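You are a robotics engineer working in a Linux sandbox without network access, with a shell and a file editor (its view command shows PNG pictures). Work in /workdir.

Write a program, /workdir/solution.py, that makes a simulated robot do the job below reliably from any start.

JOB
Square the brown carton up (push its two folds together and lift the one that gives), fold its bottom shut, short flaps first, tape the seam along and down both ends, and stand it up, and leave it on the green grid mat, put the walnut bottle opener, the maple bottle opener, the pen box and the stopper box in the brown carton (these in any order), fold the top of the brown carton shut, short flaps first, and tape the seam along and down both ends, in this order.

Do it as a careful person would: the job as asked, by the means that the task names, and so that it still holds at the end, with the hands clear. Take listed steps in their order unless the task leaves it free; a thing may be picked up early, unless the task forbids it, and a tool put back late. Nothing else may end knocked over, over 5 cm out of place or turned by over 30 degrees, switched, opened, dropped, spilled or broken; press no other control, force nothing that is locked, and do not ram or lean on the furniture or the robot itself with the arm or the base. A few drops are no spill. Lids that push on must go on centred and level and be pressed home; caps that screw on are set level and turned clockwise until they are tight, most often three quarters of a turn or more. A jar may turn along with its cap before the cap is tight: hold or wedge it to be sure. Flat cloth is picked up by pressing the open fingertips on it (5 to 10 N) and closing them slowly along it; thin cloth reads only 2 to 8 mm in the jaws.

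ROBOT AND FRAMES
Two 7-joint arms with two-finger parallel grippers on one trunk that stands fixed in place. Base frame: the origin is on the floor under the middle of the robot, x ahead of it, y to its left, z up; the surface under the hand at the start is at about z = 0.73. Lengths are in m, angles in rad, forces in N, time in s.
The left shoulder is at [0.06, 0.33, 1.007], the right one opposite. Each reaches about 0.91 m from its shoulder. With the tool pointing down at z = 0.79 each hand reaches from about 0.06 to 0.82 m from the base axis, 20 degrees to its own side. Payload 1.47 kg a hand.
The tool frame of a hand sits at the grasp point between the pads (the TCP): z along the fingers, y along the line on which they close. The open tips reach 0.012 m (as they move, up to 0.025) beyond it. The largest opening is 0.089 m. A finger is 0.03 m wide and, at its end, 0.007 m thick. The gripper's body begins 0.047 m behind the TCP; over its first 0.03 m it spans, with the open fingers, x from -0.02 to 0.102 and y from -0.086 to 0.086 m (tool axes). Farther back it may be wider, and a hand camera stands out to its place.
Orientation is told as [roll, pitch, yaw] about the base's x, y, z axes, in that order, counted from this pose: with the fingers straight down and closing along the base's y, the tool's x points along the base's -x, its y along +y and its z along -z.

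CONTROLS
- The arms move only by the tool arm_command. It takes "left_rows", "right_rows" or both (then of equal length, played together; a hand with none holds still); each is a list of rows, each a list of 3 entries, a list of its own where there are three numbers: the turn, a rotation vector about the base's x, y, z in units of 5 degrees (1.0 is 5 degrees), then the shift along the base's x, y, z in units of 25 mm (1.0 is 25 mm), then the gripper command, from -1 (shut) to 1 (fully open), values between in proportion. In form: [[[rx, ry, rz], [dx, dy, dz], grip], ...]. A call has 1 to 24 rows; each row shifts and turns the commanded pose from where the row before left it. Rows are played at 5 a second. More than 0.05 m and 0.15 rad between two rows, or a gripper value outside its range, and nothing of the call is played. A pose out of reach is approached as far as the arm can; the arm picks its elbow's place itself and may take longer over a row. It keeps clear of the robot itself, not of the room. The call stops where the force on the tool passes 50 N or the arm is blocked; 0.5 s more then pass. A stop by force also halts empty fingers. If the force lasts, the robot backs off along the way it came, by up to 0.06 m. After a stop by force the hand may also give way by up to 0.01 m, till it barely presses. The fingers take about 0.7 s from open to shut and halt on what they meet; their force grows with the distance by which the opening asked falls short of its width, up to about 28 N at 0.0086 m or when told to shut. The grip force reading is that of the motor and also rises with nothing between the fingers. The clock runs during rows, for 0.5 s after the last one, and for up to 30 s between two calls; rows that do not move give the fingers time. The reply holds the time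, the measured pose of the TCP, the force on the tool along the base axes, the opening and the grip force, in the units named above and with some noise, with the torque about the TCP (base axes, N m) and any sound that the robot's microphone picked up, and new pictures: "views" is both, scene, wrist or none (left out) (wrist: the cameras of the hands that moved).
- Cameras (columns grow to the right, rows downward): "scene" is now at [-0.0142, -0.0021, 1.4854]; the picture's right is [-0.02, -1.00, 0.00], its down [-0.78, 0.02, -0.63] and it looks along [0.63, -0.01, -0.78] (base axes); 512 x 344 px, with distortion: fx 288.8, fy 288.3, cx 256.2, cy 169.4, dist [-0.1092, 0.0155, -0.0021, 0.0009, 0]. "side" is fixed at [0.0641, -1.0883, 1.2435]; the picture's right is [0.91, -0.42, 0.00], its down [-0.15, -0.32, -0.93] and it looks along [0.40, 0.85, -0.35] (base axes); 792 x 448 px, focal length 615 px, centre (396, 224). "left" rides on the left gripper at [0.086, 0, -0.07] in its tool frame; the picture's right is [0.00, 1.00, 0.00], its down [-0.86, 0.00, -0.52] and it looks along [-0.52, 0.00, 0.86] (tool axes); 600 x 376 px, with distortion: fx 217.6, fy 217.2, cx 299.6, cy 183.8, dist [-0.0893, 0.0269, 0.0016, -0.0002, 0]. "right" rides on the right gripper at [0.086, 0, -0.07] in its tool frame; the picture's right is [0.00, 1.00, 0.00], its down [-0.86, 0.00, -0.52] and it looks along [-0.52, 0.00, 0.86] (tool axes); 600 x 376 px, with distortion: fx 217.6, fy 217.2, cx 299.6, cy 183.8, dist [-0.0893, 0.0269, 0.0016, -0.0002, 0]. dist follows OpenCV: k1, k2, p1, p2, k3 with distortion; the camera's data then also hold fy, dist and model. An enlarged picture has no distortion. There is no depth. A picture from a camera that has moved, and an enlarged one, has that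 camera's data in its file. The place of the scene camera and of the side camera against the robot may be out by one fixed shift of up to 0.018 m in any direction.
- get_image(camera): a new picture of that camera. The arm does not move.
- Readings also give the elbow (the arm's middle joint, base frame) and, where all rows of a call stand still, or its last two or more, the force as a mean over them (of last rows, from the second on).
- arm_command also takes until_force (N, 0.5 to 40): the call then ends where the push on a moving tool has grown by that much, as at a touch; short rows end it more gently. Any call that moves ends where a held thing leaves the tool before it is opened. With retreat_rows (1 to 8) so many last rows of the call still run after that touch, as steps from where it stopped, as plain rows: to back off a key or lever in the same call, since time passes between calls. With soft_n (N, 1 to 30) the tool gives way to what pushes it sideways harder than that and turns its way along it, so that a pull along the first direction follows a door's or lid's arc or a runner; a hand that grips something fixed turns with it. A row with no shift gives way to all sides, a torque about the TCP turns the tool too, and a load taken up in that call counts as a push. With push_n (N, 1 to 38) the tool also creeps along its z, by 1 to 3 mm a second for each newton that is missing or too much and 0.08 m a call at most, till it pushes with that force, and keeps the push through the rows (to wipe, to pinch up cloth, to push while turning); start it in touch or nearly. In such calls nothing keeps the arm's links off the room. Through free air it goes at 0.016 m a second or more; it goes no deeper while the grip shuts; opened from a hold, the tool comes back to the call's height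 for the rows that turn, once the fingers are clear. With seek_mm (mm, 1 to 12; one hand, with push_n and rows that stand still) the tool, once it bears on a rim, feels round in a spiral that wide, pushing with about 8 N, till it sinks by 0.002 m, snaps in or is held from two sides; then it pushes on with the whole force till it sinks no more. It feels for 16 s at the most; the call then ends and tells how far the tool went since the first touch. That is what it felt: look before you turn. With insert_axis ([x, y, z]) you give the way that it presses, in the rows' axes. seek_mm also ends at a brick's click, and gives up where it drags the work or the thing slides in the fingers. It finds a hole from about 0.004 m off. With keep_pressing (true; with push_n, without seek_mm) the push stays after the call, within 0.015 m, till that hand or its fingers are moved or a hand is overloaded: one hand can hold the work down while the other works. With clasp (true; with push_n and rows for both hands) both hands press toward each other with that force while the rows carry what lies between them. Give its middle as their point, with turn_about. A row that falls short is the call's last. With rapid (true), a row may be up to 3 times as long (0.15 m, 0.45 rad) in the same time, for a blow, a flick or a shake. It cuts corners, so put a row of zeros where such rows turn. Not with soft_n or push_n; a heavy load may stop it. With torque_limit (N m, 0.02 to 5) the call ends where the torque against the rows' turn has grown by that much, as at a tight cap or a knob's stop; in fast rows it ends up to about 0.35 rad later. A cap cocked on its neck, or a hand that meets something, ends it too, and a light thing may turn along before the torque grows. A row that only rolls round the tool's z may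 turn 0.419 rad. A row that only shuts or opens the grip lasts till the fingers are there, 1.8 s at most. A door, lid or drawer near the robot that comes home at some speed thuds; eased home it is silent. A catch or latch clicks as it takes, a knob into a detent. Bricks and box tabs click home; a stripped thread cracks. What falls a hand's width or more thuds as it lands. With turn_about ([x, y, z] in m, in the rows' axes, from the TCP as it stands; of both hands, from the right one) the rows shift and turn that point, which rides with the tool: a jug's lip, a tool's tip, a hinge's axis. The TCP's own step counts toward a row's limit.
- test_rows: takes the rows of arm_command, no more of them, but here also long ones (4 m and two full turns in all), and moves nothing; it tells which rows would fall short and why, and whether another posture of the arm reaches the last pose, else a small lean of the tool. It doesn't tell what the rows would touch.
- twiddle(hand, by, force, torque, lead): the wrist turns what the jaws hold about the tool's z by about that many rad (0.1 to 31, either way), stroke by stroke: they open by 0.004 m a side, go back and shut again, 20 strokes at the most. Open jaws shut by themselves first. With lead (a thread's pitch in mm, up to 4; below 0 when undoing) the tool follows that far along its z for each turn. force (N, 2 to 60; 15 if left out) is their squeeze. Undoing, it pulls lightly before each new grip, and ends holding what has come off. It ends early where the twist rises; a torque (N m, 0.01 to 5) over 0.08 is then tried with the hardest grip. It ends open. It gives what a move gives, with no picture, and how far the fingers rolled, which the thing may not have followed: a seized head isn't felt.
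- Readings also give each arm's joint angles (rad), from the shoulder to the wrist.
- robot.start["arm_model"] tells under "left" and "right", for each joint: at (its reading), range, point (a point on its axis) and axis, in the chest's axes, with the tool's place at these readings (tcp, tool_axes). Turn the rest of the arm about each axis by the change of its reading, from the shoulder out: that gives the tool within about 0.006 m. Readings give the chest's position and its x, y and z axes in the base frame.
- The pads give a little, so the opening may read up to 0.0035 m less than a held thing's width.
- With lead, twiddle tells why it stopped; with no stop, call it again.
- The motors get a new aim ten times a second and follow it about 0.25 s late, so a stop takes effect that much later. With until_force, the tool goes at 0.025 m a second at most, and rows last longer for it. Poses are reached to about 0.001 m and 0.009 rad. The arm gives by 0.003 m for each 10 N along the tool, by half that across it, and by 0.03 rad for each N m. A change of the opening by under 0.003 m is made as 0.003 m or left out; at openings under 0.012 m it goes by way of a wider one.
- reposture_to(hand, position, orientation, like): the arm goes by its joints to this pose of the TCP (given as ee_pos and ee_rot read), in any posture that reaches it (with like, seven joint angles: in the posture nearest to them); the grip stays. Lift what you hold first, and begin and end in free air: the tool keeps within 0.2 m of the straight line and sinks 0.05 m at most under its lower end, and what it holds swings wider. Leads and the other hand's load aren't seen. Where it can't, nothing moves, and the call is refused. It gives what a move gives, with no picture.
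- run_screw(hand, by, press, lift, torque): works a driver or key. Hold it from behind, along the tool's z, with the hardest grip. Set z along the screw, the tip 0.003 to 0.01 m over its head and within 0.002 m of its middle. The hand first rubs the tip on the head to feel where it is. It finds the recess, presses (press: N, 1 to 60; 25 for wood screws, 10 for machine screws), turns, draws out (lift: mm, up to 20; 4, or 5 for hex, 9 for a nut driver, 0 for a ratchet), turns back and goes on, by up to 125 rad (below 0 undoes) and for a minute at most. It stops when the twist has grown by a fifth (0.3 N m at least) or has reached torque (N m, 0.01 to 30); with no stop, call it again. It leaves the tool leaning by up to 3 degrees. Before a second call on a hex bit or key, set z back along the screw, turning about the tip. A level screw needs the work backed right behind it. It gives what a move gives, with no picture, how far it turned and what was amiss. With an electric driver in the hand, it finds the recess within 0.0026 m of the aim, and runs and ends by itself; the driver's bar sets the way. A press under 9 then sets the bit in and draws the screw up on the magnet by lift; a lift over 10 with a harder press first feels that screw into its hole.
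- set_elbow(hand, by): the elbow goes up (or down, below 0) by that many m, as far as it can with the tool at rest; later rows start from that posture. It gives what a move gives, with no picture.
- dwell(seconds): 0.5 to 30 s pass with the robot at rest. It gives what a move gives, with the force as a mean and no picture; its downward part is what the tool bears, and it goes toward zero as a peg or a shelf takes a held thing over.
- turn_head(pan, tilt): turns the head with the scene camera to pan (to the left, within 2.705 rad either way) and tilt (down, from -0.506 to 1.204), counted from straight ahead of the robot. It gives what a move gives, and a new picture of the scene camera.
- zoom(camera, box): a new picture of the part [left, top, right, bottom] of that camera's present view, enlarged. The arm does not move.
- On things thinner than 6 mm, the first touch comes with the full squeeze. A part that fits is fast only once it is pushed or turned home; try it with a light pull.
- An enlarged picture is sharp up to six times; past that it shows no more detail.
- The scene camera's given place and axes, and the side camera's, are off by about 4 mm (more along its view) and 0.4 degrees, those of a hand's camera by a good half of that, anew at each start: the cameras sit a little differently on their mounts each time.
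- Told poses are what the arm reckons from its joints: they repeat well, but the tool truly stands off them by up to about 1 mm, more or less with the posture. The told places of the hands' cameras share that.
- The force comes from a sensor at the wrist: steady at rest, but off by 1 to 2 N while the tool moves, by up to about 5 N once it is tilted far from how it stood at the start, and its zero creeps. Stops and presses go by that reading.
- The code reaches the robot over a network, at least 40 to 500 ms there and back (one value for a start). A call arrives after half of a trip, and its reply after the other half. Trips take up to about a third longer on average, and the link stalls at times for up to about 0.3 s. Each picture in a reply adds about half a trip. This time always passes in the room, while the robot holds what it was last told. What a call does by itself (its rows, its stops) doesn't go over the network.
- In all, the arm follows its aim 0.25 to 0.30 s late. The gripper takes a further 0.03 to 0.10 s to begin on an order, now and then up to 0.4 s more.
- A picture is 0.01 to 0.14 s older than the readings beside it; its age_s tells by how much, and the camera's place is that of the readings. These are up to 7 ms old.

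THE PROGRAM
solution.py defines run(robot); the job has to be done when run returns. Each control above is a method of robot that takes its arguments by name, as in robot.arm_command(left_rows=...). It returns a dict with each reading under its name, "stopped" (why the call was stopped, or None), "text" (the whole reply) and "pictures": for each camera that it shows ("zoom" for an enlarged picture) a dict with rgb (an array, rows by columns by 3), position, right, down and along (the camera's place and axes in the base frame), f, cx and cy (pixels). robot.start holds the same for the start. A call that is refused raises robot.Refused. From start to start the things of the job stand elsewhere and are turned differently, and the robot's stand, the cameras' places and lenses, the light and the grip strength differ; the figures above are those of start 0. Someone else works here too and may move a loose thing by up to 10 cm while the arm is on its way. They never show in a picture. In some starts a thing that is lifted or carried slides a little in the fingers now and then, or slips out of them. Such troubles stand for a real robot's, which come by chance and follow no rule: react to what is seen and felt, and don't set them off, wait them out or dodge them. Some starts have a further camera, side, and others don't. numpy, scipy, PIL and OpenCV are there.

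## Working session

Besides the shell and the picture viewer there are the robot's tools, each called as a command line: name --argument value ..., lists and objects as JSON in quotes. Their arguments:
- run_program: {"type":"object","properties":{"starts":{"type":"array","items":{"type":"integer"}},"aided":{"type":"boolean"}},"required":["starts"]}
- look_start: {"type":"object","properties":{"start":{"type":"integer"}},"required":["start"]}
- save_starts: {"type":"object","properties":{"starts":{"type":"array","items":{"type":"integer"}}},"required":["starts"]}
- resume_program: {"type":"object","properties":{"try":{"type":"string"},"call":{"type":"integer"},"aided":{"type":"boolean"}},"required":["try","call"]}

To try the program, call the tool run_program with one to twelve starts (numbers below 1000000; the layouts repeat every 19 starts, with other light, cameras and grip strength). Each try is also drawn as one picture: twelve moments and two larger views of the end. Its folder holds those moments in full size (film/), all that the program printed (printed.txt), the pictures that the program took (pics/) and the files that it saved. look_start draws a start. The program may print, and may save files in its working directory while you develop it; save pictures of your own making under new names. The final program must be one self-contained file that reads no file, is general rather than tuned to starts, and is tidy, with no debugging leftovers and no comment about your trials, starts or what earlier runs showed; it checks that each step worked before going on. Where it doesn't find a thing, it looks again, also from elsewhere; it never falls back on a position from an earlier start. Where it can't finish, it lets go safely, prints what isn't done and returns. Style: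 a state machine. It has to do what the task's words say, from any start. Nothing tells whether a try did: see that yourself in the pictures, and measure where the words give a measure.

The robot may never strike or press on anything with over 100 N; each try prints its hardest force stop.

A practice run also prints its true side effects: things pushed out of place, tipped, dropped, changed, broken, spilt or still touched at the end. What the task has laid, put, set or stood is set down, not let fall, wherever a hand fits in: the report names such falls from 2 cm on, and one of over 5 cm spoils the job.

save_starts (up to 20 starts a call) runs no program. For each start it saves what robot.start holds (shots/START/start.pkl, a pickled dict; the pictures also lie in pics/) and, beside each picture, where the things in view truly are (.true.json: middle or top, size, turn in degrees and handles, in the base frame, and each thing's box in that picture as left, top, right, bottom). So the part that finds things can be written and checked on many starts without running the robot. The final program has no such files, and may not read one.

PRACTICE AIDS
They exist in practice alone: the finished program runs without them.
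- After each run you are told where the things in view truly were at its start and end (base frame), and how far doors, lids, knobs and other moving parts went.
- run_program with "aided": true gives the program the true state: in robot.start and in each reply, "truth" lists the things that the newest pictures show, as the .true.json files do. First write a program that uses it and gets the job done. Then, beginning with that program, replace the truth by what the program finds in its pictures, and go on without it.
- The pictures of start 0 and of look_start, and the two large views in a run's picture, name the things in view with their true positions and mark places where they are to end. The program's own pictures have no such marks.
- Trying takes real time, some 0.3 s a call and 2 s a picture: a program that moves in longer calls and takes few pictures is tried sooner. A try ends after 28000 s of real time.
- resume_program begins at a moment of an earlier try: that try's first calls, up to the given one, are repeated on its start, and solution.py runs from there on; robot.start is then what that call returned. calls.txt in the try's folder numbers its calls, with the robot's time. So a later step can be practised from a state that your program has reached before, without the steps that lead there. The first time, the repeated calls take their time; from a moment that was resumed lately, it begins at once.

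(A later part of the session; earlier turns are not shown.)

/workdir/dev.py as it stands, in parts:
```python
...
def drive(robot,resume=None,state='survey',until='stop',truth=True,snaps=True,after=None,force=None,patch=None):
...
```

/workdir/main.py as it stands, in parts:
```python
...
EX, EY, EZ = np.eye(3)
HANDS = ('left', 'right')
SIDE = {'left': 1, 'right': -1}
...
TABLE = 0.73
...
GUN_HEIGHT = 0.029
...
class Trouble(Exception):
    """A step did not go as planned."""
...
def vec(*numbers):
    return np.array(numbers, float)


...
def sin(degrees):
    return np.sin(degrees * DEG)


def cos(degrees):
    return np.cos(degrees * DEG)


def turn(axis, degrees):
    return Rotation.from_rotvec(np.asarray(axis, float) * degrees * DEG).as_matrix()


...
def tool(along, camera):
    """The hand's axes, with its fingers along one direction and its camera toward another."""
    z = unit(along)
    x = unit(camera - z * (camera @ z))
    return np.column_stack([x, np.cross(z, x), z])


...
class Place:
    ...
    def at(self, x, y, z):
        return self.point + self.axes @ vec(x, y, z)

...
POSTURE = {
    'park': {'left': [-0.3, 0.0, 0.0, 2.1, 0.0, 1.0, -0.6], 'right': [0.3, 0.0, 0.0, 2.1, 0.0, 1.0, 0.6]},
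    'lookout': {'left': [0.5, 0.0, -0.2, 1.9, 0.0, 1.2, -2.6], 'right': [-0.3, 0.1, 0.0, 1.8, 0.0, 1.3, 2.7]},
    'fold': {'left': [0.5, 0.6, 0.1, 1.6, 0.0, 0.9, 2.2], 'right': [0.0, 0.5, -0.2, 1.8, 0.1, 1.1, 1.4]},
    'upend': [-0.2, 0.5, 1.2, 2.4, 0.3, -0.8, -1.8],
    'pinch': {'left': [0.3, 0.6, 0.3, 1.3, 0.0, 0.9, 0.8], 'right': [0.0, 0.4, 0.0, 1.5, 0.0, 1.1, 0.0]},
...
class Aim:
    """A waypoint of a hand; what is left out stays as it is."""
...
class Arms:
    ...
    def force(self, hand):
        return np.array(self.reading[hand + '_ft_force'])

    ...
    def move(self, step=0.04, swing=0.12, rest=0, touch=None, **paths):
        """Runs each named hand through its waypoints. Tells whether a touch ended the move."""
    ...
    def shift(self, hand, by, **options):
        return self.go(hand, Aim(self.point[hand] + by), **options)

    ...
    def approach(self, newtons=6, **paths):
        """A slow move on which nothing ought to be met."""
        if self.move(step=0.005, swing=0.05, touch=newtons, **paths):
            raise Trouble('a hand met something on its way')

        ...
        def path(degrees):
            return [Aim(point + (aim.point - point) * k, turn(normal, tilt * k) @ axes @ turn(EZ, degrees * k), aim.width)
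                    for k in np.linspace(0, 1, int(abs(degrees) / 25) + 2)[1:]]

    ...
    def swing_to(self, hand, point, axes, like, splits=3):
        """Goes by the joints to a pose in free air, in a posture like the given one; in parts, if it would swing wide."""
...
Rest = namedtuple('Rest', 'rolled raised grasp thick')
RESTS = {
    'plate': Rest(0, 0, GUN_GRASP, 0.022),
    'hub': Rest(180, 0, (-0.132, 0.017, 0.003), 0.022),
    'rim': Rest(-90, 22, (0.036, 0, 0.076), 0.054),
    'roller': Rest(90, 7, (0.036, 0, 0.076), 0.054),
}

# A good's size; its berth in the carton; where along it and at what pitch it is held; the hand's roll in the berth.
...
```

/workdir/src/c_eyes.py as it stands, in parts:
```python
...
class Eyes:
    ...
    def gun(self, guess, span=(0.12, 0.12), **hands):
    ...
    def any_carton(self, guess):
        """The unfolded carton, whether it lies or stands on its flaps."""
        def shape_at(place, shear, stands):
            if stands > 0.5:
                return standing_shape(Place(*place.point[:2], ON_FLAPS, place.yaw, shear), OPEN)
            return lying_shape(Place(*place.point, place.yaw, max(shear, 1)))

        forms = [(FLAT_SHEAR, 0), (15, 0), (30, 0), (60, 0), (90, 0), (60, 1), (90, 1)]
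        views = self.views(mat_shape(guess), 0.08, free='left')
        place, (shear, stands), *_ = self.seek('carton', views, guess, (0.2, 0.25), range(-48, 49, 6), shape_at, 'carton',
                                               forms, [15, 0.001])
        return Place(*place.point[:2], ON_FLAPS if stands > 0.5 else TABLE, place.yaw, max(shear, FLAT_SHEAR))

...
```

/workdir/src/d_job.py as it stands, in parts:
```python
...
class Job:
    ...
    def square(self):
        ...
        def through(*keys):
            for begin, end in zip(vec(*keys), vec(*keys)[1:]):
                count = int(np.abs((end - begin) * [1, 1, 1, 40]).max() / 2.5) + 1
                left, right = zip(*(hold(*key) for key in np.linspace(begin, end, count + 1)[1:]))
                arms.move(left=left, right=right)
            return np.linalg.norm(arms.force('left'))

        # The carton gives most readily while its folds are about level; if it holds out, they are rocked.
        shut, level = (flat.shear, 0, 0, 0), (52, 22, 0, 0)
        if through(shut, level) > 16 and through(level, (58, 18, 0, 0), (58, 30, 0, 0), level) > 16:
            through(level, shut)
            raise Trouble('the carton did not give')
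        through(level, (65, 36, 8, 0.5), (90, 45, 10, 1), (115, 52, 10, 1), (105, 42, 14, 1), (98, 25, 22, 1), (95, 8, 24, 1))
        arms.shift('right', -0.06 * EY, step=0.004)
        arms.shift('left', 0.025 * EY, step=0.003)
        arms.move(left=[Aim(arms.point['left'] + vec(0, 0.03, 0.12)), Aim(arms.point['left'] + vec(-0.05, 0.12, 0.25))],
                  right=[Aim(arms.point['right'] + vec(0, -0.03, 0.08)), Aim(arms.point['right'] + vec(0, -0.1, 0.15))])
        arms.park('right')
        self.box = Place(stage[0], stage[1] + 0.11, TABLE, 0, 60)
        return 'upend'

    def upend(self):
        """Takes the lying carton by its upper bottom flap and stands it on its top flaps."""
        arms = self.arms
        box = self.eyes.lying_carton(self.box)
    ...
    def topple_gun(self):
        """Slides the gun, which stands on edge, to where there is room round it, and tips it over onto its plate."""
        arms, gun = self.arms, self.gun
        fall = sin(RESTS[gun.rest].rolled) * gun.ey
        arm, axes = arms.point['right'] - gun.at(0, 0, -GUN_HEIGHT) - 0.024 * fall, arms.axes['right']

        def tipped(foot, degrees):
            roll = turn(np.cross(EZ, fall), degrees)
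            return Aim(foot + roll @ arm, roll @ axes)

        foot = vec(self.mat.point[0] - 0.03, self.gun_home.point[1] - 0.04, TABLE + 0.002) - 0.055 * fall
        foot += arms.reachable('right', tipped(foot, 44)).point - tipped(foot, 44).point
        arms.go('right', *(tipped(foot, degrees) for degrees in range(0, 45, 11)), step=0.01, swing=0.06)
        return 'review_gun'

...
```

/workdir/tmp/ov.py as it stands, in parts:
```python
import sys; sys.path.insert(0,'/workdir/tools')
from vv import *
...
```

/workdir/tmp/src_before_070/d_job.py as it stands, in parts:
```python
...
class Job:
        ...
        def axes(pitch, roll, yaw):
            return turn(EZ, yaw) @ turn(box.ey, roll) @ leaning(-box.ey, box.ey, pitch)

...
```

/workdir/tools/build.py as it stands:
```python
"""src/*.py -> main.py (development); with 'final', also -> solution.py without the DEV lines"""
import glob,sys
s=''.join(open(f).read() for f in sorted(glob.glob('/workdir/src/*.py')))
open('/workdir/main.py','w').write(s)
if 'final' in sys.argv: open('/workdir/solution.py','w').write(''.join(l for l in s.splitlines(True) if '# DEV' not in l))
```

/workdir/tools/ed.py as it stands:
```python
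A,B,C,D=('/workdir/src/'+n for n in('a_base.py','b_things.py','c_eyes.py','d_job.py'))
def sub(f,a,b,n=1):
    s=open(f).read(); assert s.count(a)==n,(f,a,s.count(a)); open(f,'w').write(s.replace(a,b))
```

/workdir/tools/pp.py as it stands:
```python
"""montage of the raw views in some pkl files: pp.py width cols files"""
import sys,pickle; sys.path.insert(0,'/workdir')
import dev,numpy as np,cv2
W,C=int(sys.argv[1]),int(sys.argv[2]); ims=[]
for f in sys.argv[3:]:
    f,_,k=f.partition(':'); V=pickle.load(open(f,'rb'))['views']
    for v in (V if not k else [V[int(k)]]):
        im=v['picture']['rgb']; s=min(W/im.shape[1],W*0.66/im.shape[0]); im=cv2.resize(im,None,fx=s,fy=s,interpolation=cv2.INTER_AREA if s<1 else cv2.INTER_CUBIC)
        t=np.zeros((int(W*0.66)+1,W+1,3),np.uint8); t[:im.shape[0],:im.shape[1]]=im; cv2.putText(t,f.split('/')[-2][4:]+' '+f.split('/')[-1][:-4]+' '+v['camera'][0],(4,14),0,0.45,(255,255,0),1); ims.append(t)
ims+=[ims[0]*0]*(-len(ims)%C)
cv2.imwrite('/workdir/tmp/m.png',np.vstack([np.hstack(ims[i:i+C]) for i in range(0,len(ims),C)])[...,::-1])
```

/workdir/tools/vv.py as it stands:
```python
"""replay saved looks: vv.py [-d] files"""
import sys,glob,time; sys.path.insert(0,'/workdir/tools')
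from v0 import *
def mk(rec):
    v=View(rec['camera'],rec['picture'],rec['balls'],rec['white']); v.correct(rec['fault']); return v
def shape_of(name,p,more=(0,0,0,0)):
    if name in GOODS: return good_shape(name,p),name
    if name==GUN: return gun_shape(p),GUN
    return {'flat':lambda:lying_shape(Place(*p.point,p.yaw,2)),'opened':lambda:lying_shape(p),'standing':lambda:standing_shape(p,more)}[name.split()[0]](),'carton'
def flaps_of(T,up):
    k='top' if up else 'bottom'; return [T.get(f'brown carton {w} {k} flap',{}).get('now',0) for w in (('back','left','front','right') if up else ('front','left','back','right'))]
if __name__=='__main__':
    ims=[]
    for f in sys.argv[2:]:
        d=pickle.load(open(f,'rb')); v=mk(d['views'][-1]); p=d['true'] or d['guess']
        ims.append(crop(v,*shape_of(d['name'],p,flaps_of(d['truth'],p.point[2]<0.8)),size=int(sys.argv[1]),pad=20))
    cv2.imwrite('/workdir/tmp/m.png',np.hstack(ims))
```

```bash
cd /workdir
tools/py - <<'E'
import sys; sys.path.insert(0,'/workdir/tools')
from ed import *
sub(B,"""    'roller': Rest(90, 7, (0.036, 0, 0.076), 0.054),
""","""    'roller': Rest(90, 7, (0.036, 0, 0.076), 0.054),
    'nose': Rest(-90, -50, (-0.067, 0, 0.165), 0.022),
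""")
sub(D,"""        arm, axes = arms.point['right'] - gun.at(0, 0, -GUN_HEIGHT) - 0.024 * fall, arms.axes['right']
""","""        arm, axes = arms.point['right'] - gun.at(0, 0, -GUN_HEIGHT) - 0.024 * fall, arms.axes['right']
        # A handle that points up is brought down on the way; the gun then turns in the fingers.
        arm[2] = min(arm[2], 0.11)
""")
E
python3 tools/build.py; cat tmp/ov.py; cat > exp_sq.py <<'E'
import sys; sys.path.insert(0,'/workdir')
from dev import *
def trial(job,configs):
    self=job; arms,flat=job.arms,job.box; T=job.robot
    corner = flat.at(0, -0.11, 0)
    fold = {'left': flat.at(0, 0.11, 0), 'right': corner + 0.15 * (sin(flat.shear) * EZ - cos(flat.shear) * flat.ey)}
    out = {hand: SIDE[hand] * flat.ey for hand in HANDS}
    beside = {hand: vec(*fold[hand][:2], max(TABLE, fold[hand][2] - 0.012)) + 0.021 * out[hand] for hand in HANDS}
    for hand in HANDS:
        arms.swing_to(hand, beside[hand] + 0.17 * EZ, tool(-EZ, out[hand]), POSTURE['fold'][hand])
    arms.move(**{hand: [Aim(beside[hand] + 0.08 * EZ, width=0.05)] for hand in HANDS})
    home={hand:(beside[hand] + 0.025 * EZ,arms.axes[hand]) for hand in HANDS}
    LW=lambda:T.truth['brown carton left wall']['now']
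    for tilt,ll,lr,up,pre in configs:
        arms.approach(**{hand: [Aim(*home[hand])] for hand in HANDS}); l0=LW()
        arms.shift('left', -0.003 * out['left'])
        arms.shift('right', -0.026 * out['right'], step=0.001, touch=4)
        arms.shift('right', -pre * out['right'], rest=2)
        contact = vec(-0.015, 0, 0.018); axes=dict(arms.axes)
        A,C=(arms.point[h]+axes[h]@contact for h in HANDS); d=np.linalg.norm(A-C); ax=np.cross(EZ,flat.ey)
        def hold(k,squeeze):
            t=tilt*k; la=turn(ax,ll*k)@axes['left']; ra=turn(ax,lr*k)@axes['right']; c=C+up*k*EZ
            return dict(left=Aim(c+(d-squeeze)*(cos(t)*flat.ey+sin(t)*EZ)-la@contact,la),right=Aim(c-ra@contact,ra))
        def run(keys,**o): aims=[hold(*k) for k in keys]; arms.move(**{h:[a[h] for a in aims] for h in HANDS},**o)
        o=f'cfg {tilt},{ll},{lr},{up},{pre}: {l0:.2f} {LW():.2f}|'
        run([(k,0) for k in np.linspace(0,1,8)[1:]],rest=2); o+=f' {np.linalg.norm(arms.force("left")):.0f}N/{LW():.2f}|'
        for s in np.arange(0.003,0.04,0.003):
            run([(1,s)],rest=2); F=np.linalg.norm(arms.force('left')); lw=LW(); o+=f' {F:.0f}N/{lw:.1f}'
            if lw>5 or F>30: break
        run([(1,0)],step=0.003,rest=2); o+=f' |{LW():.2f}'; run([(k,0) for k in np.linspace(1,0,8)[1:]])
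        arms.move(step=0.002,**{hand: [Aim(*home[hand])] for hand in HANDS}); print(o,'->',LW(),flush=True)
        if LW()>4: break
    arms.move(**{hand: [Aim(home[hand][0]+0.1*EZ)] for hand in HANDS})
def go(robot,pkl,configs):
    drive(robot,resume=pkl,until='square',snaps=False,after=lambda job:trial(job,configs))
E
cat > solution.py <<'E'
import sys; sys.path.insert(0,'/workdir')
from exp_sq import *
def run(robot): go(robot,'/workdir/runs/083_start165/m017_square.pkl',[(0,0,0,0.03,0.005),(-4,0,0,0.05,0.005),(4,0,0,0.03,0.005),(10,0,0,0.03,0.005),(0,0,0,0.03,0.003)])
E
```

```text
import sys; sys.path.insert(0,'/workdir/tools')
from vv import *
ims=[]
for a in sys.argv[1:]:
    f,_,i=a.partition(':'); d=pickle.load(open(f,'rb')); v=mk(d['views'][int(i or 0)]); T=d['truth']['red tape gun']; rest={0:'plate',176:'hub',90:'rim'}[T['tilt']]
    model=lambda n:M.gun_shape(M.Place(*n[:2],0,n[2],rest=rest)); n,ag,ins=v.fit(model,M.GUN,M.vec(*T['centre'][:2],T['yaw']),M.vec(.02,.02,8)); sh=model(n); print(a,ag,ins,round(ag/ins,2))
    w,n=v.rim(sh,0.005); P=w@np.vstack(sh); u=v.pixels(P)
    e=v.edges(sh,M.GUN,0.004); ok=np.abs(v.misses(sh,e))<0.002; U=v.pixels(e[0][ok]@np.vstack(sh))
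    lo=np.maximum(u.min(0)-25,0).astype(int); hi=(u.max(0)+25).astype(int)
    for im in v.picture['rgb'],np.repeat((v.likeness(M.GUN)*127+128).astype(np.uint8)[...,None],3,2):
        im=im[lo[1]:hi[1],lo[0]:hi[0]]; s=min(420/im.shape[0],250/im.shape[1]); im=cv2.resize(im,None,fx=s,fy=s,interpolation=cv2.INTER_CUBIC)
        for p in u: cv2.circle(im,tuple(((p-lo)*s).astype(int)),1,(0,0,255),-1)
        for p in U: cv2.circle(im,tuple(((p-lo)*s).astype(int)),1,(0,255,0),-1)
        t=np.zeros((422,252,3),np.uint8); t[:im.shape[0],:im.shape[1]]=im; ims.append(t)
cv2.imwrite('tmp/m.png',np.hstack(ims)[...,::-1])
```

resume_program --try "083_start165" --call 17 --aided true

```text
start 165: the program ran to its end; ended at 128 s after 58 calls; force stops 0; side effects: none; picture: runs/084_start165/film.png
truly, at the start (base frame, m): brown carton middle [0.569, -0.078, 0.732], turned -110.0 degrees; green grid mat top [0.588, -0.11, 0.73], turned -90.0 degrees; walnut bottle opener middle [0.505, 0.165, 0.741], turned -121.0 degrees; brown carton inside top [0.529, -0.064, 0.808], turned -110.0 degrees; maple bottle opener middle [0.491, 0.307, 0.741], turned 119.0 degrees; pen box middle [0.669, 0.28, 0.743], turned -5.0 degrees; stopper box middle [0.789, 0.199, 0.749], turned 59.0 degrees; brown carton back bottom flap middle [0.436, -0.19, 0.741], turned to 0.0 degrees (shut 90.0, open 0.0); brown carton front bottom flap middle [0.488, -0.049, 0.732], turned to 0.0 degrees (shut 90.0, open 0.0); brown carton left bottom flap middle [0.503, -0.017, 0.738], turned to 0.0 degrees (shut 90.0, open 0.0); brown carton back wall middle [0.518, -0.219, 0.741], turned to 178.0 degrees (shut 90.0, open 0.0); brown carton right bottom flap middle [0.428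, -0.224, 0.734], turned to -0.0 degrees (shut 90.0, open 0.0); brown carton left wall middle [0.581, -0.045, 0.738], turned to 2.0 degrees (shut 90.0, open 0.0); brown carton back top flap middle [0.599, -0.248, 0.741], turned to 0.0 degrees (shut 90.0, open 0.0); brown carton front top flap middle [0.65, -0.108, 0.732], turned to 0.0 degrees (shut 90.0, open 0.0); brown carton left top flap middle [0.658, -0.073, 0.738], turned to 0.0 degrees (shut 90.0, open 0.0)
truly, at the end (base frame, m): brown carton middle [0.568, -0.075, 0.732], turned -110.0 degrees; green grid mat top [0.588, -0.11, 0.73], turned -90.0 degrees; walnut bottle opener middle [0.505, 0.165, 0.741], turned -121.0 degrees; brown carton inside top [0.529, -0.061, 0.808], turned -110.0 degrees; maple bottle opener middle [0.491, 0.307, 0.741], turned 119.0 degrees; pen box middle [0.669, 0.28, 0.743], turned -5.0 degrees; stopper box middle [0.789, 0.199, 0.749], turned 59.0 degrees; brown carton left wall middle [0.58, -0.042, 0.741], turned to 3.8 degrees (shut 90.0, open 0.0); brown carton right wall middle [0.506, -0.25, 0.737], turned to 3.8 degrees (shut 90.0, open 0.0); brown carton left top flap middle [0.658, -0.07, 0.741], turned to 0.0 degrees (shut 90.0, open 0.0); brown carton left bottom flap middle [0.503, -0.014, 0.741], turned to 0.0 degrees (shut 90.0, open 0.0); brown carton back wall middle [0.518, -0.216, 0.746], turned to 176.2 degrees (shut 90.0, open 0.0); brown carton right top flap middle [0.584, -0.277, 0.737], turned to 0.2 degrees (shut 90.0, open 0.0); brown carton right bottom flap middle [0.428, -0.222, 0.737], turned to -0.0 degrees (shut 90.0, open 0.0); brown carton back top flap middle [0.599, -0.245, 0.746], turned to 0.0 degrees (shut 90.0, open 0.0); brown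 carton back bottom flap middle [0.437, -0.187, 0.746], turned to 0.0 degrees (shut 90.0, open 0.0)
truly, parts that move: brown carton back bottom flap turns from 90 (shut) to 0 (open) degrees: 0 at the start, 0 to 0 on the way, 0 at the end; brown carton front bottom flap turns from 90 (shut) to 0 (open) degrees: 0 at the start, 0 to 0 on the way, 0 at the end; brown carton left bottom flap turns from 90 (shut) to 0 (open) degrees: 0 at the start, 0 to 0 on the way, 0 at the end; brown carton back wall turns from 90 (shut) to 0 (open) degrees: 178 at the start, 159.2 to 178 on the way, 176.2 at the end; brown carton right bottom flap turns from 90 (shut) to 0 (open) degrees: -0 at the start, -0 to -0 on the way, -0 at the end; brown carton left wall turns from 90 (shut) to 0 (open) degrees: 2 at the start, 2 to 20.9 on the way, 3.8 at the end; brown carton back top flap turns from 90 (shut) to 0 (open) degrees: 0 at the start, 0 to 0 on the way, 0 at the end; brown carton front top flap turns from 90 (shut) to 0 (open) degrees: 0 at the start, 0 to 1 on the way, 0.4 at the end
cfg 0,0,0,0.03,0.005: 2.00 2.00| 5N/2.00| 6N/2.0 8N/2.0 10N/2.0 12N/2.0 13N/2.0 15N/2.0 17N/2.0 19N/2.0 21N/2.0 20N/20.9 |15.00 -> 2.2
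cfg -4,0,0,0.05,0.005: 2.20 2.30| 4N/9.80| 5N/12.0 |12.00 -> 2.8
cfg 4,0,0,0.03,0.005: 2.80 2.70| 4N/10.40| 5N/13.1 |13.10 -> 3.3
cfg 10,0,0,0.03,0.005: 3.30 3.20| 4N/11.10| 5N/14.4 |14.40 -> 3.5
cfg 0,0,0,0.03,0.003: 3.50 3.70| 3N/9.10| 5N/10.9 |10.90 -> 3.8
real 123
```

```bash
cd /workdir; sed -i 's/if LW()>4: break/if lw>4: break/' exp_sq.py; cat > solution.py <<'E'
import sys; sys.path.insert(0,'/workdir')
from exp_sq import *
def run(robot): go(robot,'/workdir/runs/083_start165/m017_square.pkl',[(7,0,0,0.02,0.005)])
E
```

```text
(no output)
```

resume_program --try "083_start165" --call 17 --aided true

```text
start 165: the program ran to its end; ended at 59 s after 22 calls; force stops 1, the hardest at 50 N; side effects: carton back is still touched; carton left is still touched; picture: runs/085_start165/film.png
truly, at the start (base frame, m): brown carton middle [0.569, -0.078, 0.732], turned -110.0 degrees; green grid mat top [0.588, -0.11, 0.73], turned -90.0 degrees; walnut bottle opener middle [0.505, 0.165, 0.741], turned -121.0 degrees; brown carton inside top [0.529, -0.064, 0.808], turned -110.0 degrees; maple bottle opener middle [0.491, 0.307, 0.741], turned 119.0 degrees; pen box middle [0.669, 0.28, 0.743], turned -5.0 degrees; stopper box middle [0.789, 0.199, 0.749], turned 59.0 degrees; brown carton back bottom flap middle [0.436, -0.19, 0.741], turned to 0.0 degrees (shut 90.0, open 0.0); brown carton front bottom flap middle [0.488, -0.049, 0.732], turned to 0.0 degrees (shut 90.0, open 0.0); brown carton left bottom flap middle [0.503, -0.017, 0.738], turned to 0.0 degrees (shut 90.0, open 0.0); brown carton back wall middle [0.518, -0.219, 0.741], turned to 178.0 degrees (shut 90.0, open 0.0); brown carton right bottom flap middle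 [0.428, -0.224, 0.734], turned to -0.0 degrees (shut 90.0, open 0.0); brown carton left wall middle [0.581, -0.045, 0.738], turned to 2.0 degrees (shut 90.0, open 0.0); brown carton back top flap middle [0.599, -0.248, 0.741], turned to 0.0 degrees (shut 90.0, open 0.0); brown carton front top flap middle [0.65, -0.108, 0.732], turned to 0.0 degrees (shut 90.0, open 0.0); brown carton left top flap middle [0.658, -0.073, 0.738], turned to 0.0 degrees (shut 90.0, open 0.0)
truly, at the end (base frame, m): brown carton middle [0.566, -0.086, 0.765], turned -110.0 degrees; green grid mat top [0.588, -0.11, 0.73], turned -90.0 degrees; walnut bottle opener middle [0.505, 0.165, 0.741], turned -121.0 degrees; brown carton inside top [0.521, -0.089, 0.84], turned -110.0 degrees; maple bottle opener middle [0.491, 0.307, 0.741], turned 119.0 degrees; pen box middle [0.669, 0.28, 0.743], turned -5.0 degrees; stopper box middle [0.789, 0.199, 0.749], turned 59.0 degrees; brown carton left wall middle [0.577, -0.056, 0.801], turned to 18.4 degrees (shut 90.0, open 0.0); brown carton right wall middle [0.503, -0.258, 0.746], turned to 18.4 degrees (shut 90.0, open 0.0); brown carton left top flap middle [0.655, -0.085, 0.8], turned to -0.0 degrees (shut 90.0, open 0.0); brown carton back wall middle [0.514, -0.227, 0.782], turned to 161.6 degrees (shut 90.0, open 0.0); brown carton left bottom flap middle [0.5, -0.028, 0.801], turned to -0.0 degrees (shut 90.0, open 0.0); brown carton right top flap middle [0.58, -0.286, 0.746], turned to 1.3 degrees (shut 90.0, open 0.0); brown carton right bottom flap middle [0.426, -0.229, 0.746], turned to -0.0 degrees (shut 90.0, open 0.0); brown carton back top flap middle [0.595, -0.257, 0.782], turned to -0.2 degrees (shut 90.0, open 0.0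); brown carton back bottom flap middle [0.433, -0.198, 0.782], turned to -0.0 degrees (shut 90.0, open 0.0)
truly, parts that move: brown carton back bottom flap turns from 90 (shut) to 0 (open) degrees: 0 at the start, 0 to 0 on the way, -0 at the end; brown carton front bottom flap turns from 90 (shut) to 0 (open) degrees: 0 at the start, 0 to 0 on the way, 0 at the end; brown carton left bottom flap turns from 90 (shut) to 0 (open) degrees: 0 at the start, 0 to 0 on the way, -0 at the end; brown carton back wall turns from 90 (shut) to 0 (open) degrees: 178 at the start, 161.4 to 178 on the way, 161.6 at the end; brown carton right bottom flap turns from 90 (shut) to 0 (open) degrees: -0 at the start, -0 to -0 on the way, -0 at the end; brown carton left wall turns from 90 (shut) to 0 (open) degrees: 2 at the start, 2 to 18.6 on the way, 18.4 at the end; brown carton back top flap turns from 90 (shut) to 0 (open) degrees: 0 at the start, -0.2 to 0 on the way, -0.2 at the end; brown carton front top flap turns from 90 (shut) to 0 (open) degrees: 0 at the start, 0 to 0 on the way, 0 at the end
TROUBLE stopped in row 3 (right hand): the force on the tool passed its limit at 50 N (the readings are from after the stop); the commanded pose is now the measured one
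real 40
```

```bash
cd /workdir; cut -c1-260 runs/085_start165/log.txt | tail -18; cut -c1-260 runs/084_start165/log.txt | sed -n 6,20p
```

```text
22 trial:16 t36 L[0.612 0.041 0.756] F[-0.1 0.4 -0.1] w50 
23 trial:17 t40 R[0.477 -0.332 0.756] F[-0.2 -0.9 -0.3] w50  c[0.57, -0.074, 0.732] y-110.0 t0 stopped in row 16 (right hand): the force on the tool changed by as much as was asked; the
24 trial:18 t42 l4N R[0.478 -0.33 0.755] F[-1.6 -4.2 0.6] w50  c[0.571, -0.071, 0.732] y-110.0 t0
25 run:24 t44 L[0.613 0.044 0.82] F[1.5 3.7 -0.7] w50 R[0.478 -0.33 0.775] F[-1.3 -3.9 -1.0] w50  c[0.57, -0.072, 0.783] y-110.0 t7
26 run:24 t45 L[0.613 0.042 0.82] F[1.6 5.6 -0.4] w50 R[0.477 -0.331 0.775] F[-1.7 -5.4 -1.2] w50  c[0.57, -0.074, 0.783] y-110.0 t7
27 run:24 t46 L[0.612 0.041 0.82] F[2.3 7.2 0.1] w50 R[0.477 -0.332 0.775] F[-2.4 -7.3 -1.3] w50  c[0.569, -0.075, 0.782] y-110.0 t7
28 run:24 t47 L[0.612 0.04 0.819] F[3.4 9.4 0.3] w50 R[0.477 -0.333 0.774] F[-3.4 -9.3 -1.4] w50  c[0.569, -0.076, 0.781] y-110.0 t7
29 run:24 t49 L[0.612 0.039 0.819] F[3.9 11.0 0.4] w50 R[0.476 -0.334 0.774] F[-3.7 -11.1 -1.7] w50  c[0.569, -0.077, 0.781] y-110.0 t7
30 run:24 t50 L[0.612 0.038 0.818] F[4.6 12.9 0.4] w50 R[0.476 -0.335 0.773] F[-4.6 -13.0 -1.8] w50  c[0.569, -0.078, 0.781] y-110.0 t7
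31 run:24 t51 L[0.611 0.036 0.818] F[5.5 14.7 0.8] w50 R[0.476 -0.336 0.773] F[-4.9 -14.8 -2.0] w50  c[0.569, -0.079, 0.78] y-110.0 t7
32 run:24 t52 L[0.611 0.036 0.817] F[6.0 16.8 1.1] w50 R[0.475 -0.337 0.773] F[-5.7 -16.3 -2.4] w50  c[0.568, -0.08, 0.78] y-110.0 t7
33 run:24 t53 L[0.611 0.035 0.817] F[6.2 17.8 1.1] w50 R[0.475 -0.337 0.773] F[-6.0 -17.8 -2.4] w50  c[0.568, -0.081, 0.78] y-110.0 t7
34 run:24 t55 L[0.61 0.034 0.816] F[6.8 19.7 1.5] w50 R[0.474 -0.339 0.772] F[-6.6 -19.8 -2.6] w50  c[0.567, -0.082, 0.779] y-110.0 t7
35 run:24 t56 L[0.61 0.032 0.816] F[7.4 21.8 1.4] w50 R[0.474 -0.34 0.772] F[-6.9 -21.9 -2.7] w50  c[0.567, -0.083, 0.778] y-110.0 t7
36 run:24 t57 L[0.61 0.031 0.815] F[7.7 23.2 1.9] w50 R[0.473 -0.341 0.772] F[-7.6 -23.3 -2.8] w50  c[0.567, -0.084, 0.778] y-110.0 t7
37 run:24 t58 L[0.61 0.03 0.815] F[8.1 25.2 1.9] w50 R[0.473 -0.342 0.772] F[-8.0 -25.1 -3.2] w50  c[0.567, -0.085, 0.778] y-110.0 t7
38 run:24 t59 L[0.609 0.026 0.815] F[1.0 2.8 -0.7] w50 R[0.473 -0.342 0.772] F[-0.8 -3.0 -0.7] w50 lw18 c[0.566, -0.087, 0.765] y-110.0 t13 stopped in row 3 (right hand): the force on the tool passed its limit at 50 N (the reading
TROUBLE stopped in row 3 (right hand): the force on the tool passed its limit at 50 N (the readings are from after the stop); the commanded pose is now the measured one
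23 trial:17 t40 R[0.477 -0.332 0.755] F[-0.4 -1.0 -0.1] w50  c[0.57, -0.074, 0.732] y-110.0 t0 stopped in row 16 (right hand): the force on the tool changed by as much as was asked; the
24 trial:18 t42 l4N R[0.478 -0.329 0.755] F[-1.5 -4.4 0.8] w50  c[0.571, -0.071, 0.732] y-110.0 t0
25 run:24 t44 L[0.614 0.046 0.784] F[1.7 4.3 -1.2] w50 R[0.478 -0.329 0.784] F[-1.3 -3.7 -0.5] w50  c[0.571, -0.071, 0.761] y-110.0 t0
26 run:24 t45 L[0.614 0.045 0.784] F[2.3 5.4 -1.2] w50 R[0.478 -0.33 0.784] F[-1.8 -5.6 -0.6] w50  c[0.57, -0.072, 0.761] y-110.0 t0
27 run:24 t46 L[0.613 0.044 0.784] F[2.7 7.8 -0.9] w50 R[0.478 -0.331 0.784] F[-2.5 -7.7 -0.6] w50  c[0.57, -0.073, 0.761] y-110.0 t0
28 run:24 t47 L[0.612 0.043 0.784] F[3.5 9.4 -0.9] w50 R[0.477 -0.332 0.784] F[-3.2 -9.1 -0.4] w50  c[0.569, -0.074, 0.76] y-110.0 t0
29 run:24 t49 L[0.613 0.042 0.784] F[4.0 10.8 -0.9] w50 R[0.477 -0.333 0.784] F[-3.9 -10.7 -0.4] w50  c[0.57, -0.075, 0.761] y-110.0 t0
30 run:24 t50 L[0.612 0.041 0.784] F[4.3 12.7 -0.7] w50 R[0.477 -0.334 0.784] F[-4.4 -12.4 -0.6] w50  c[0.569, -0.076, 0.761] y-110.0 t0
31 run:24 t51 L[0.612 0.04 0.784] F[5.0 14.2 -0.9] w50 R[0.476 -0.335 0.783] F[-5.0 -14.2 -0.3] w50  c[0.569, -0.077, 0.76] y-110.0 t0
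32 run:24 t52 L[0.612 0.038 0.784] F[5.9 16.2 -0.8] w50 R[0.476 -0.336 0.783] F[-5.4 -15.8 -0.5] w50  c[0.569, -0.078, 0.76] y-110.0 t0
33 run:24 t53 L[0.612 0.037 0.784] F[6.4 17.5 -0.4] w50 R[0.476 -0.337 0.783] F[-5.9 -17.4 -0.5] w50  c[0.569, -0.079, 0.76] y-110.0 t0
34 run:24 t54 L[0.611 0.036 0.783] F[6.7 19.4 -1.0] w50 R[0.475 -0.338 0.783] F[-6.4 -19.2 -0.5] w50  c[0.568, -0.08, 0.759] y-110.0 t1
35 run:24 t56 L[0.611 0.032 0.785] F[6.2 19.0 1.1] w50 R[0.476 -0.337 0.784] F[-6.4 -18.6 1.5] w50 lw20 c[0.567, -0.083, 0.746] y-110.0 t8
36 run:24 t59 L[0.613 0.045 0.784] F[1.1 3.0 -0.7] w50 R[0.478 -0.329 0.785] F[-0.9 -3.1 -0.4] w50 lw15 c[0.57, -0.072, 0.751] y-110.0 t5
37 run:24 t61 L[0.614 0.047 0.755] F[2.0 3.9 -0.1] w50 R[0.478 -0.329 0.755] F[-1.4 -4.6 0.4] w50  c[0.571, -0.071, 0.732] y-110.0 t0
```

```bash
cd /workdir; sed -i 's/(7,0,0,0.02,0.005)/(-4,0,0,0.06,0.005)/' solution.py
```

```text
(no output)
```

resume_program --try "083_start165" --call 17 --aided true

```text
start 165: the program ran to its end; ended at 69 s after 25 calls; force stops 0; side effects: none; picture: runs/086_start165/film.png
truly, at the start (base frame, m): brown carton middle [0.569, -0.078, 0.732], turned -110.0 degrees; green grid mat top [0.588, -0.11, 0.73], turned -90.0 degrees; walnut bottle opener middle [0.505, 0.165, 0.741], turned -121.0 degrees; brown carton inside top [0.529, -0.064, 0.808], turned -110.0 degrees; maple bottle opener middle [0.491, 0.307, 0.741], turned 119.0 degrees; pen box middle [0.669, 0.28, 0.743], turned -5.0 degrees; stopper box middle [0.789, 0.199, 0.749], turned 59.0 degrees; brown carton back bottom flap middle [0.436, -0.19, 0.741], turned to 0.0 degrees (shut 90.0, open 0.0); brown carton front bottom flap middle [0.488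, -0.049, 0.732], turned to 0.0 degrees (shut 90.0, open 0.0); brown carton left bottom flap middle [0.503, -0.017, 0.738], turned to 0.0 degrees (shut 90.0, open 0.0); brown carton back wall middle [0.518, -0.219, 0.741], turned to 178.0 degrees (shut 90.0, open 0.0); brown carton right bottom flap middle [0.428, -0.224, 0.734], turned to -0.0 degrees (shut 90.0, open 0.0); brown carton left wall middle [0.581, -0.045, 0.738], turned to 2.0 degrees (shut 90.0, open 0.0); brown carton back top flap middle [0.599, -0.248, 0.741], turned to 0.0 degrees (shut 90.0, open 0.0); brown carton front top flap middle [0.65, -0.108, 0.732], turned to 0.0 degrees (shut 90.0, open 0.0); brown carton left top flap middle [0.658, -0.073, 0.738], turned to 0.0 degrees (shut 90.0, open 0.0)
truly, at the end (base frame, m): brown carton middle [0.569, -0.075, 0.732], turned -110.0 degrees; green grid mat top [0.588, -0.11, 0.73], turned -90.0 degrees; walnut bottle opener middle [0.505, 0.165, 0.741], turned -121.0 degrees; brown carton inside top [0.53, -0.06, 0.808], turned -110.0 degrees; maple bottle opener middle [0.491, 0.307, 0.741], turned 119.0 degrees; pen box middle [0.669, 0.28, 0.743], turned -5.0 degrees; stopper box middle [0.789, 0.199, 0.749], turned 59.0 degrees; brown carton left wall middle [0.581, -0.042, 0.738], turned to 2.0 degrees (shut 90.0, open 0.0); brown carton right wall middle [0.506, -0.249, 0.734], turned to 2.0 degrees (shut 90.0, open 0.0); brown carton left top flap middle [0.659, -0.07, 0.738], turned to 0.0 degrees (shut 90.0, open 0.0); brown carton left bottom flap middle [0.504, -0.014, 0.738], turned to 0.0 degrees (shut 90.0, open 0.0); brown carton right top flap middle [0.584, -0.277, 0.734], turned to 0.1 degrees (shut 90.0, open 0.0); brown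 carton back wall middle [0.518, -0.216, 0.741], turned to 178.0 degrees (shut 90.0, open 0.0); brown carton right bottom flap middle [0.429, -0.22, 0.734], turned to -0.0 degrees (shut 90.0, open 0.0); brown carton front top flap middle [0.65, -0.104, 0.732], turned to 0.1 degrees (shut 90.0, open 0.0); brown carton back top flap middle [0.599, -0.245, 0.741], turned to 0.0 degrees (shut 90.0, open 0.0)
truly, parts that move: brown carton back bottom flap turns from 90 (shut) to 0 (open) degrees: 0 at the start, 0 to 0 on the way, 0 at the end; brown carton front bottom flap turns from 90 (shut) to 0 (open) degrees: 0 at the start, 0 to 0 on the way, 0 at the end; brown carton left bottom flap turns from 90 (shut) to 0 (open) degrees: 0 at the start, 0 to 0 on the way, 0 at the end; brown carton back wall turns from 90 (shut) to 0 (open) degrees: 178 at the start, 178 to 178 on the way, 178 at the end; brown carton right bottom flap turns from 90 (shut) to 0 (open) degrees: -0 at the start, -0 to -0 on the way, -0 at the end; brown carton left wall turns from 90 (shut) to 0 (open) degrees: 2 at the start, 2 to 2 on the way, 2 at the end; brown carton back top flap turns from 90 (shut) to 0 (open) degrees: 0 at the start, 0 to 0 on the way, 0 at the end; brown carton front top flap turns from 90 (shut) to 0 (open) degrees: 0 at the start, 0 to 0.1 on the way, 0.1 at the end
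cfg -4,0,0,0.06,0.005: 2.00 2.00| 5N/2.00| 6N/2.0 8N/2.0 10N/2.0 12N/2.0 13N/2.0 15N/2.0 17N/2.0 19N/2.0 21N/2.0 23N/2.0 24N/2.0 27N/2.0 28N/2.0 |2.00 -> 2.0
real 51
```

```bash
cd /workdir
tools/py - <<'E'
import sys; sys.path.insert(0,'/workdir/tools')
from ed import *
sub(D,"""                arms.move(left=left, right=right)
            return np.linalg.norm(arms.force('left'))

        # The carton gives most readily while its folds are about level; if it holds out, they are rocked.
        shut, level = (flat.shear, 0, 0, 0), (52, 22, 0, 0)
        if through(shut, level) > 16 and through(level, (58, 18, 0, 0), (58, 30, 0, 0), level) > 16:
            through(level, shut)
            raise Trouble('the carton did not give')
        through(level, (65, 36, 8, 0.5), (90, 45, 10, 1), (115, 52, 10, 1), (105, 42, 14, 1), (98, 25, 22, 1), (95, 8, 24, 1))
        arms.shift('right', -0.06 * EY, step=0.004)
        arms.shift('left', 0.025 * EY, step=0.003)
""","""                arms.move(left=left, right=right)

        def gives(*keys):
            \"\"\"The carton may snap open with a jolt that stops the move, so the push that remains is what tells.\"\"\"
            with suppress(Trouble):
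                through(*keys)
            return np.linalg.norm(arms.force('left')) < 16

        # The carton gives most readily while its folds are level; if it holds out, they are rocked.
        shut, level = (flat.shear, 0, 0, 0), (52, 21, 0, 0)
        if not gives(shut, level) and not gives(level, (58, 18, 0, 0), (58, 30, 0, 0), level):
            through(level, shut)
            arms.move(step=0.003, **{hand: [Aim(beside[hand] + 0.025 * EZ)] for hand in HANDS})
            raise Trouble('the carton did not give')
        try:
            through(level, (65, 36, 8, 0.5), (90, 45, 10, 1), (115, 52, 10, 1), (105, 42, 14, 1), (98, 25, 22, 1), (95, 8, 24, 1))
        finally:
            arms.shift('right', -0.06 * EY, step=0.004)
            arms.shift('left', 0.025 * EY, step=0.003)
""")
sub(C,"(60, 0), (90, 0), (60, 1), (90, 1)]","(60, 0), (90, 0), (30, 1), (60, 1), (90, 1)]")
E
python3 tools/build.py; cat > solution.py <<'E'
import sys; sys.path.insert(0,'/workdir')
from dev import *
def run(robot): drive(robot,resume='/workdir/runs/083_start172/m314_review_gun.pkl',until='first_end',snaps=True)
E
```

```text
(no output)
```

resume_program --try "083_start172" --call 314 --aided true

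```text
start 172: the program ran to its end; ended at 1045 s after 144 calls; force stops 0; side effects: none; picture: runs/087_start172/film.png
truly, at the start (base frame, m): brown carton middle [0.494, -0.11, 0.732], turned -74.0 degrees; green grid mat top [0.538, -0.21, 0.73], turned -90.0 degrees; walnut bottle opener middle [0.477, 0.09, 0.741], turned -67.0 degrees; brown carton inside top [0.453, -0.121, 0.808], turned -74.0 degrees; maple bottle opener middle [0.51, 0.238, 0.741], turned 153.0 degrees; pen box middle [0.648, 0.09, 0.743], turned 175.0 degrees; stopper box middle [0.744, 0.119, 0.749], turned -105.0 degrees; brown carton back bottom flap middle [0.452, -0.278, 0.741], turned to 0.0 degrees (shut 90.0, open 0.0); brown carton front bottom flap middle [0.411, -0.134, 0.732], turned to 0.0 degrees (shut 90.0, open 0.0); brown carton left bottom flap middle [0.405, -0.099, 0.738], turned to 0.0 degrees (shut 90.0, open 0.0); brown carton back wall middle [0.535, -0.254, 0.741], turned to 178.0 degrees (shut 90.0, open 0.0); brown carton right bottom flap middle [0.465, -0.31, 0.734], turned to -0.0 degrees (shut 90.0, open 0.0); brown carton left wall middle [0.484, -0.076, 0.738], turned to 2.0 degrees (shut 90.0, open 0.0); brown carton right wall middle [0.544, -0.288, 0.734], turned to 2.0 degrees (shut 90.0, open 0.0); brown carton back top flap middle [0.618, -0.231, 0.741], turned to 0.0 degrees (shut 90.0, open 0.0); brown carton front top flap middle [0.577, -0.086, 0.732], turned to 0.0 degrees (shut 90.0, open 0.0)
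truly, at the end (base frame, m): brown carton middle [0.615, -0.119, 0.78], turned -77.0 degrees; green grid mat top [0.538, -0.21, 0.73], turned -90.0 degrees; walnut bottle opener middle [0.538, -0.171, 0.77], turned -159.0 degrees; brown carton inside top [0.54, -0.136, 0.738], turned -77.0 degrees; maple bottle opener middle [0.537, -0.173, 0.748], turned 22.0 degrees; pen box middle [0.531, -0.153, 0.793], turned -160.0 degrees; stopper box middle [0.555, -0.083, 0.756], turned 110.0 degrees; catcher bottom middle [0.588, 0.627, 0.762], turned -90.0 degrees
truly, parts that move: brown carton back bottom flap turns from 90 (shut) to 0 (open) degrees: 0 at the start, -13.5 to 90.3 on the way, 90 at the end; brown carton front bottom flap turns from 90 (shut) to 0 (open) degrees: 0 at the start, 0 to 90.3 on the way, 90 at the end; brown carton left bottom flap turns from 90 (shut) to 0 (open) degrees: 0 at the start, -0.6 to 91.4 on the way, 89.7 at the end; brown carton back wall turns from 90 (shut) to 0 (open) degrees: 178 at the start, 45.5 to 178 on the way, 90.3 at the end; brown carton right bottom flap turns from 90 (shut) to 0 (open) degrees: -0 at the start, -0.3 to 90.9 on the way, 89.7 at the end; brown carton left wall turns from 90 (shut) to 0 (open) degrees: 2 at the start, 2 to 134.4 on the way, 89.7 at the end; brown carton right wall turns from 90 (shut) to 0 (open) degrees: 2 at the start, 2 to 134.5 on the way, 89.7 at the end; brown carton back top flap turns from 90 (shut) to 0 (open) degrees: 0 at the start, -1.9 to 90.3 on the way, 51.7 at the end
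314:review_gun 319:take_gun !! take_gun: the right hand did not get hold of the tape gun
327:review_gun 332:take_gun !! take_gun: the right hand did not get hold of the tape gun
340:review_gun 345:take_gun !! take_gun: the right hand did not get hold of the tape gun
353:review_gun 358:take_gun !! take_gun: the right hand did not get hold of the tape gun
366:review_gun 371:take_gun !! take_gun: the right hand did not get hold of the tape gun
379:review_gun 384:take_gun !! take_gun: the right hand did not get hold of the tape gun
392:review_gun 397:take_gun !! take_gun: the right hand did not get hold of the tape gun
405:review_gun 410:take_gun !! take_gun: the right hand did not get hold of the tape gun
418:review_gun 423:take_gun !! take_gun: the right hand did not get hold of the tape gun
431:review_gun 436:take_gun !! take_gun: the right hand did not get hold of the tape gun
444:review_gun 449:take_gun 450:give_up !! Not done: fold and tape its top; leave the tape gun in its place
real 424
```

```bash
cd /workdir; head -30 runs/087_start172/log.txt | cut -c1-260 | tools/st; ls runs/087_start172 | grep '^v\|^s' | head -8; tools/py tools/pp.py 600 2 runs/087_start172/v318_tape.pkl $(ls runs/087_start172/v32*_tape.pkl | head -1)
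```

```text
== review_gun
315 back_off:945 t758 l7N R[0.625 -0.61 0.954] F[-0.5 -0.2 0.9] w20 c[0.617, -0.133, 0.78] y-77.0 t90
316 back_off:949 t760 l7N R[0.593 -0.592 1.04] F[-0.2 -0.5 0.4] w20 
317 back_off:950 t763 l7N R[0.36 -0.56 1.12] F[0.0 0.5 0.3] w20 
 see tape gun scene 1 q17/21/29/24/70 n44 [4] err [ 25.1 173.1] 37.1 sh90
== take_gun
320 take_gun:1372 t768 l6N R[0.601 -0.452 1.05] F[-0.1 0.1 0.8] w20 
321 take_gun:1373 t771 l7N R[0.65 -0.452 1.084] F[0.0 0.5 0.6] w20 
322 find_gun_below:1365 t772 l7N R[0.665 -0.413 1.071] F[-0.2 0.2 0.7] w89 
 see tape gun right 1 q14/21/42/38/80 n43 [4] err [ 25.9 173.1] 39.5 sh90
324 take_gun:1380 t776 l7N R[0.687 -0.45 0.984] F[0.2 0.3 0.8] w50 
325 take_gun:1381 t780 l6N R[0.686 -0.45 0.923] F[-0.1 0.4 0.5] w50 
326 take_gun:1383 t782 l6N R[0.686 -0.45 0.923] F[0.0 0.2 0.5] w34 
!! take_gun: the right hand did not get hold of the tape gun
== review_gun
328 back_off:945 t784 l7N R[0.686 -0.45 0.923] F[-0.2 0.4 0.6] w54 
329 back_off:949 t786 l6N R[0.686 -0.45 1.04] F[-0.1 -0.3 0.1] w54 
330 back_off:950 t788 l7N R[0.359 -0.56 1.119] F[0.1 0.3 0.7] w54 
 see tape gun scene 1 q17/21/29/23/71 n46 [4] err [-0.6 -0.9] -1.2 sh90
== take_gun
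333 take_gun:1372 t794 l7N R[0.602 -0.45 1.051] F[0.3 0.2 0.6] w54 
334 take_gun:1373 t796 l7N R[0.65 -0.45 1.084] F[0.1 0.5 0.3] w54 
335 find_gun_below:1365 t797 l7N R[0.664 -0.414 1.071] F[0.0 0.3 0.5] w89 
 see tape gun right 1 q10/29/42/32/71 n30 [4] err [-0.2 -1. ] 1.3 sh90
337 take_gun:1380 t801 l7N R[0.686 -0.451 0.984] F[-0.1 0.3 0.4] w50 
338 take_gun:1381 t805 l7N R[0.687 -0.45 0.924] F[-0.1 0.2 0.6] w50 
339 take_gun:1383 t807 l7N R[0.686 -0.45 0.924] F[0.5 0.6 0.4] w34 
!! take_gun: the right hand did not get hold of the tape gun
== review_gun
341 back_off:945 t809 l7N R[0.686 -0.451 0.924] F[0.0 0.2 0.8] w54 c[0.617, -0.133, 0.78] y-77.0 t90
s318_review_gun.json
s318_review_gun.png
s326_take_gun.json
s326_take_gun.png
s331_review_gun.json
s331_review_gun.png
s339_take_gun.json
s339_take_gun.png
```

```bash
cd /workdir; sed -i 's/(-0.067, 0, 0.165), 0.022)/(-0.067, 0, 0.165), 0.034)/' src/b_things.py; python3 tools/build.py; sed -i "s/until='first_end'/until='seam'/" solution.py
```

```text
(no output)
```

resume_program --try "083_start172" --call 314 --aided true

```text
start 172: the program ran to its end; ended at 1028 s after 148 calls; force stops 0; side effects: none; picture: runs/088_start172/film.png
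truly, at the start (base frame, m): brown carton middle [0.494, -0.11, 0.732], turned -74.0 degrees; green grid mat top [0.538, -0.21, 0.73], turned -90.0 degrees; walnut bottle opener middle [0.477, 0.09, 0.741], turned -67.0 degrees; brown carton inside top [0.453, -0.121, 0.808], turned -74.0 degrees; maple bottle opener middle [0.51, 0.238, 0.741], turned 153.0 degrees; pen box middle [0.648, 0.09, 0.743], turned 175.0 degrees; stopper box middle [0.744, 0.119, 0.749], turned -105.0 degrees; brown carton back bottom flap middle [0.452, -0.278, 0.741], turned to 0.0 degrees (shut 90.0, open 0.0); brown carton front bottom flap middle [0.411, -0.134, 0.732], turned to 0.0 degrees (shut 90.0, open 0.0); brown carton left bottom flap middle [0.405, -0.099, 0.738], turned to 0.0 degrees (shut 90.0, open 0.0); brown carton back wall middle [0.535, -0.254, 0.741], turned to 178.0 degrees (shut 90.0, open 0.0); brown carton right bottom flap middle [0.465, -0.31, 0.734], turned to -0.0 degrees (shut 90.0, open 0.0); brown carton left wall middle [0.484, -0.076, 0.738], turned to 2.0 degrees (shut 90.0, open 0.0); brown carton right wall middle [0.544, -0.288, 0.734], turned to 2.0 degrees (shut 90.0, open 0.0); brown carton back top flap middle [0.618, -0.231, 0.741], turned to 0.0 degrees (shut 90.0, open 0.0); brown carton front top flap middle [0.577, -0.086, 0.732], turned to 0.0 degrees (shut 90.0, open 0.0)
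truly, at the end (base frame, m): brown carton middle [0.615, -0.118, 0.78], turned -77.0 degrees; green grid mat top [0.538, -0.21, 0.73], turned -90.0 degrees; pen box middle [0.531, -0.154, 0.793], turned -161.0 degrees; catcher bottom middle [0.588, 0.627, 0.762], turned -90.0 degrees
truly, parts that move: brown carton back bottom flap turns from 90 (shut) to 0 (open) degrees: 0 at the start, 0 to 90 on the way, 90 at the end; brown carton front bottom flap turns from 90 (shut) to 0 (open) degrees: 0 at the start, 0 to 0 on the way, 0 at the end; brown carton left bottom flap turns from 90 (shut) to 0 (open) degrees: 0 at the start, 0 to 0 on the way, 0 at the end; brown carton back wall turns from 90 (shut) to 0 (open) degrees: 178 at the start, 90.3 to 178 on the way, 90.3 at the end; brown carton right bottom flap turns from 90 (shut) to 0 (open) degrees: -0 at the start, -0 to 89.7 on the way, 89.7 at the end; brown carton left wall turns from 90 (shut) to 0 (open) degrees: 2 at the start, 2 to 89.7 on the way, 89.7 at the end; brown carton right wall turns from 90 (shut) to 0 (open) degrees: 2 at the start, 2 to 89.7 on the way, 89.7 at the end; brown carton back top flap turns from 90 (shut) to 0 (open) degrees: 0 at the start, 0 to 90 on the way, 51.7 at the end
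314:review_gun 319:take_gun 327:topple_gun 331:review_gun 337:take_gun 347:put_gun 356:take_gun 365:lift_gun 371:first_end !! first_end: the left hand found nothing to press on
377:leave_seam 380:put_gun 390:take_gun 400:put_gun 409:take_gun 418:lift_gun !! lift_gun: the tape gun slipped out of the right hand
423:review_gun 428:take_gun !! take_gun: the tape gun is out of reach
429:review_gun 433:take_gun !! take_gun: the tape gun is out of reach
434:review_gun 438:take_gun !! take_gun: the tape gun is out of reach
439:review_gun 443:take_gun !! take_gun: the tape gun is out of reach
444:review_gun 448:take_gun !! take_gun: the tape gun is out of reach
449:review_gun 453:take_gun 454:give_up !! Not done: fold and tape its top; leave the tape gun in its place
real 414
```

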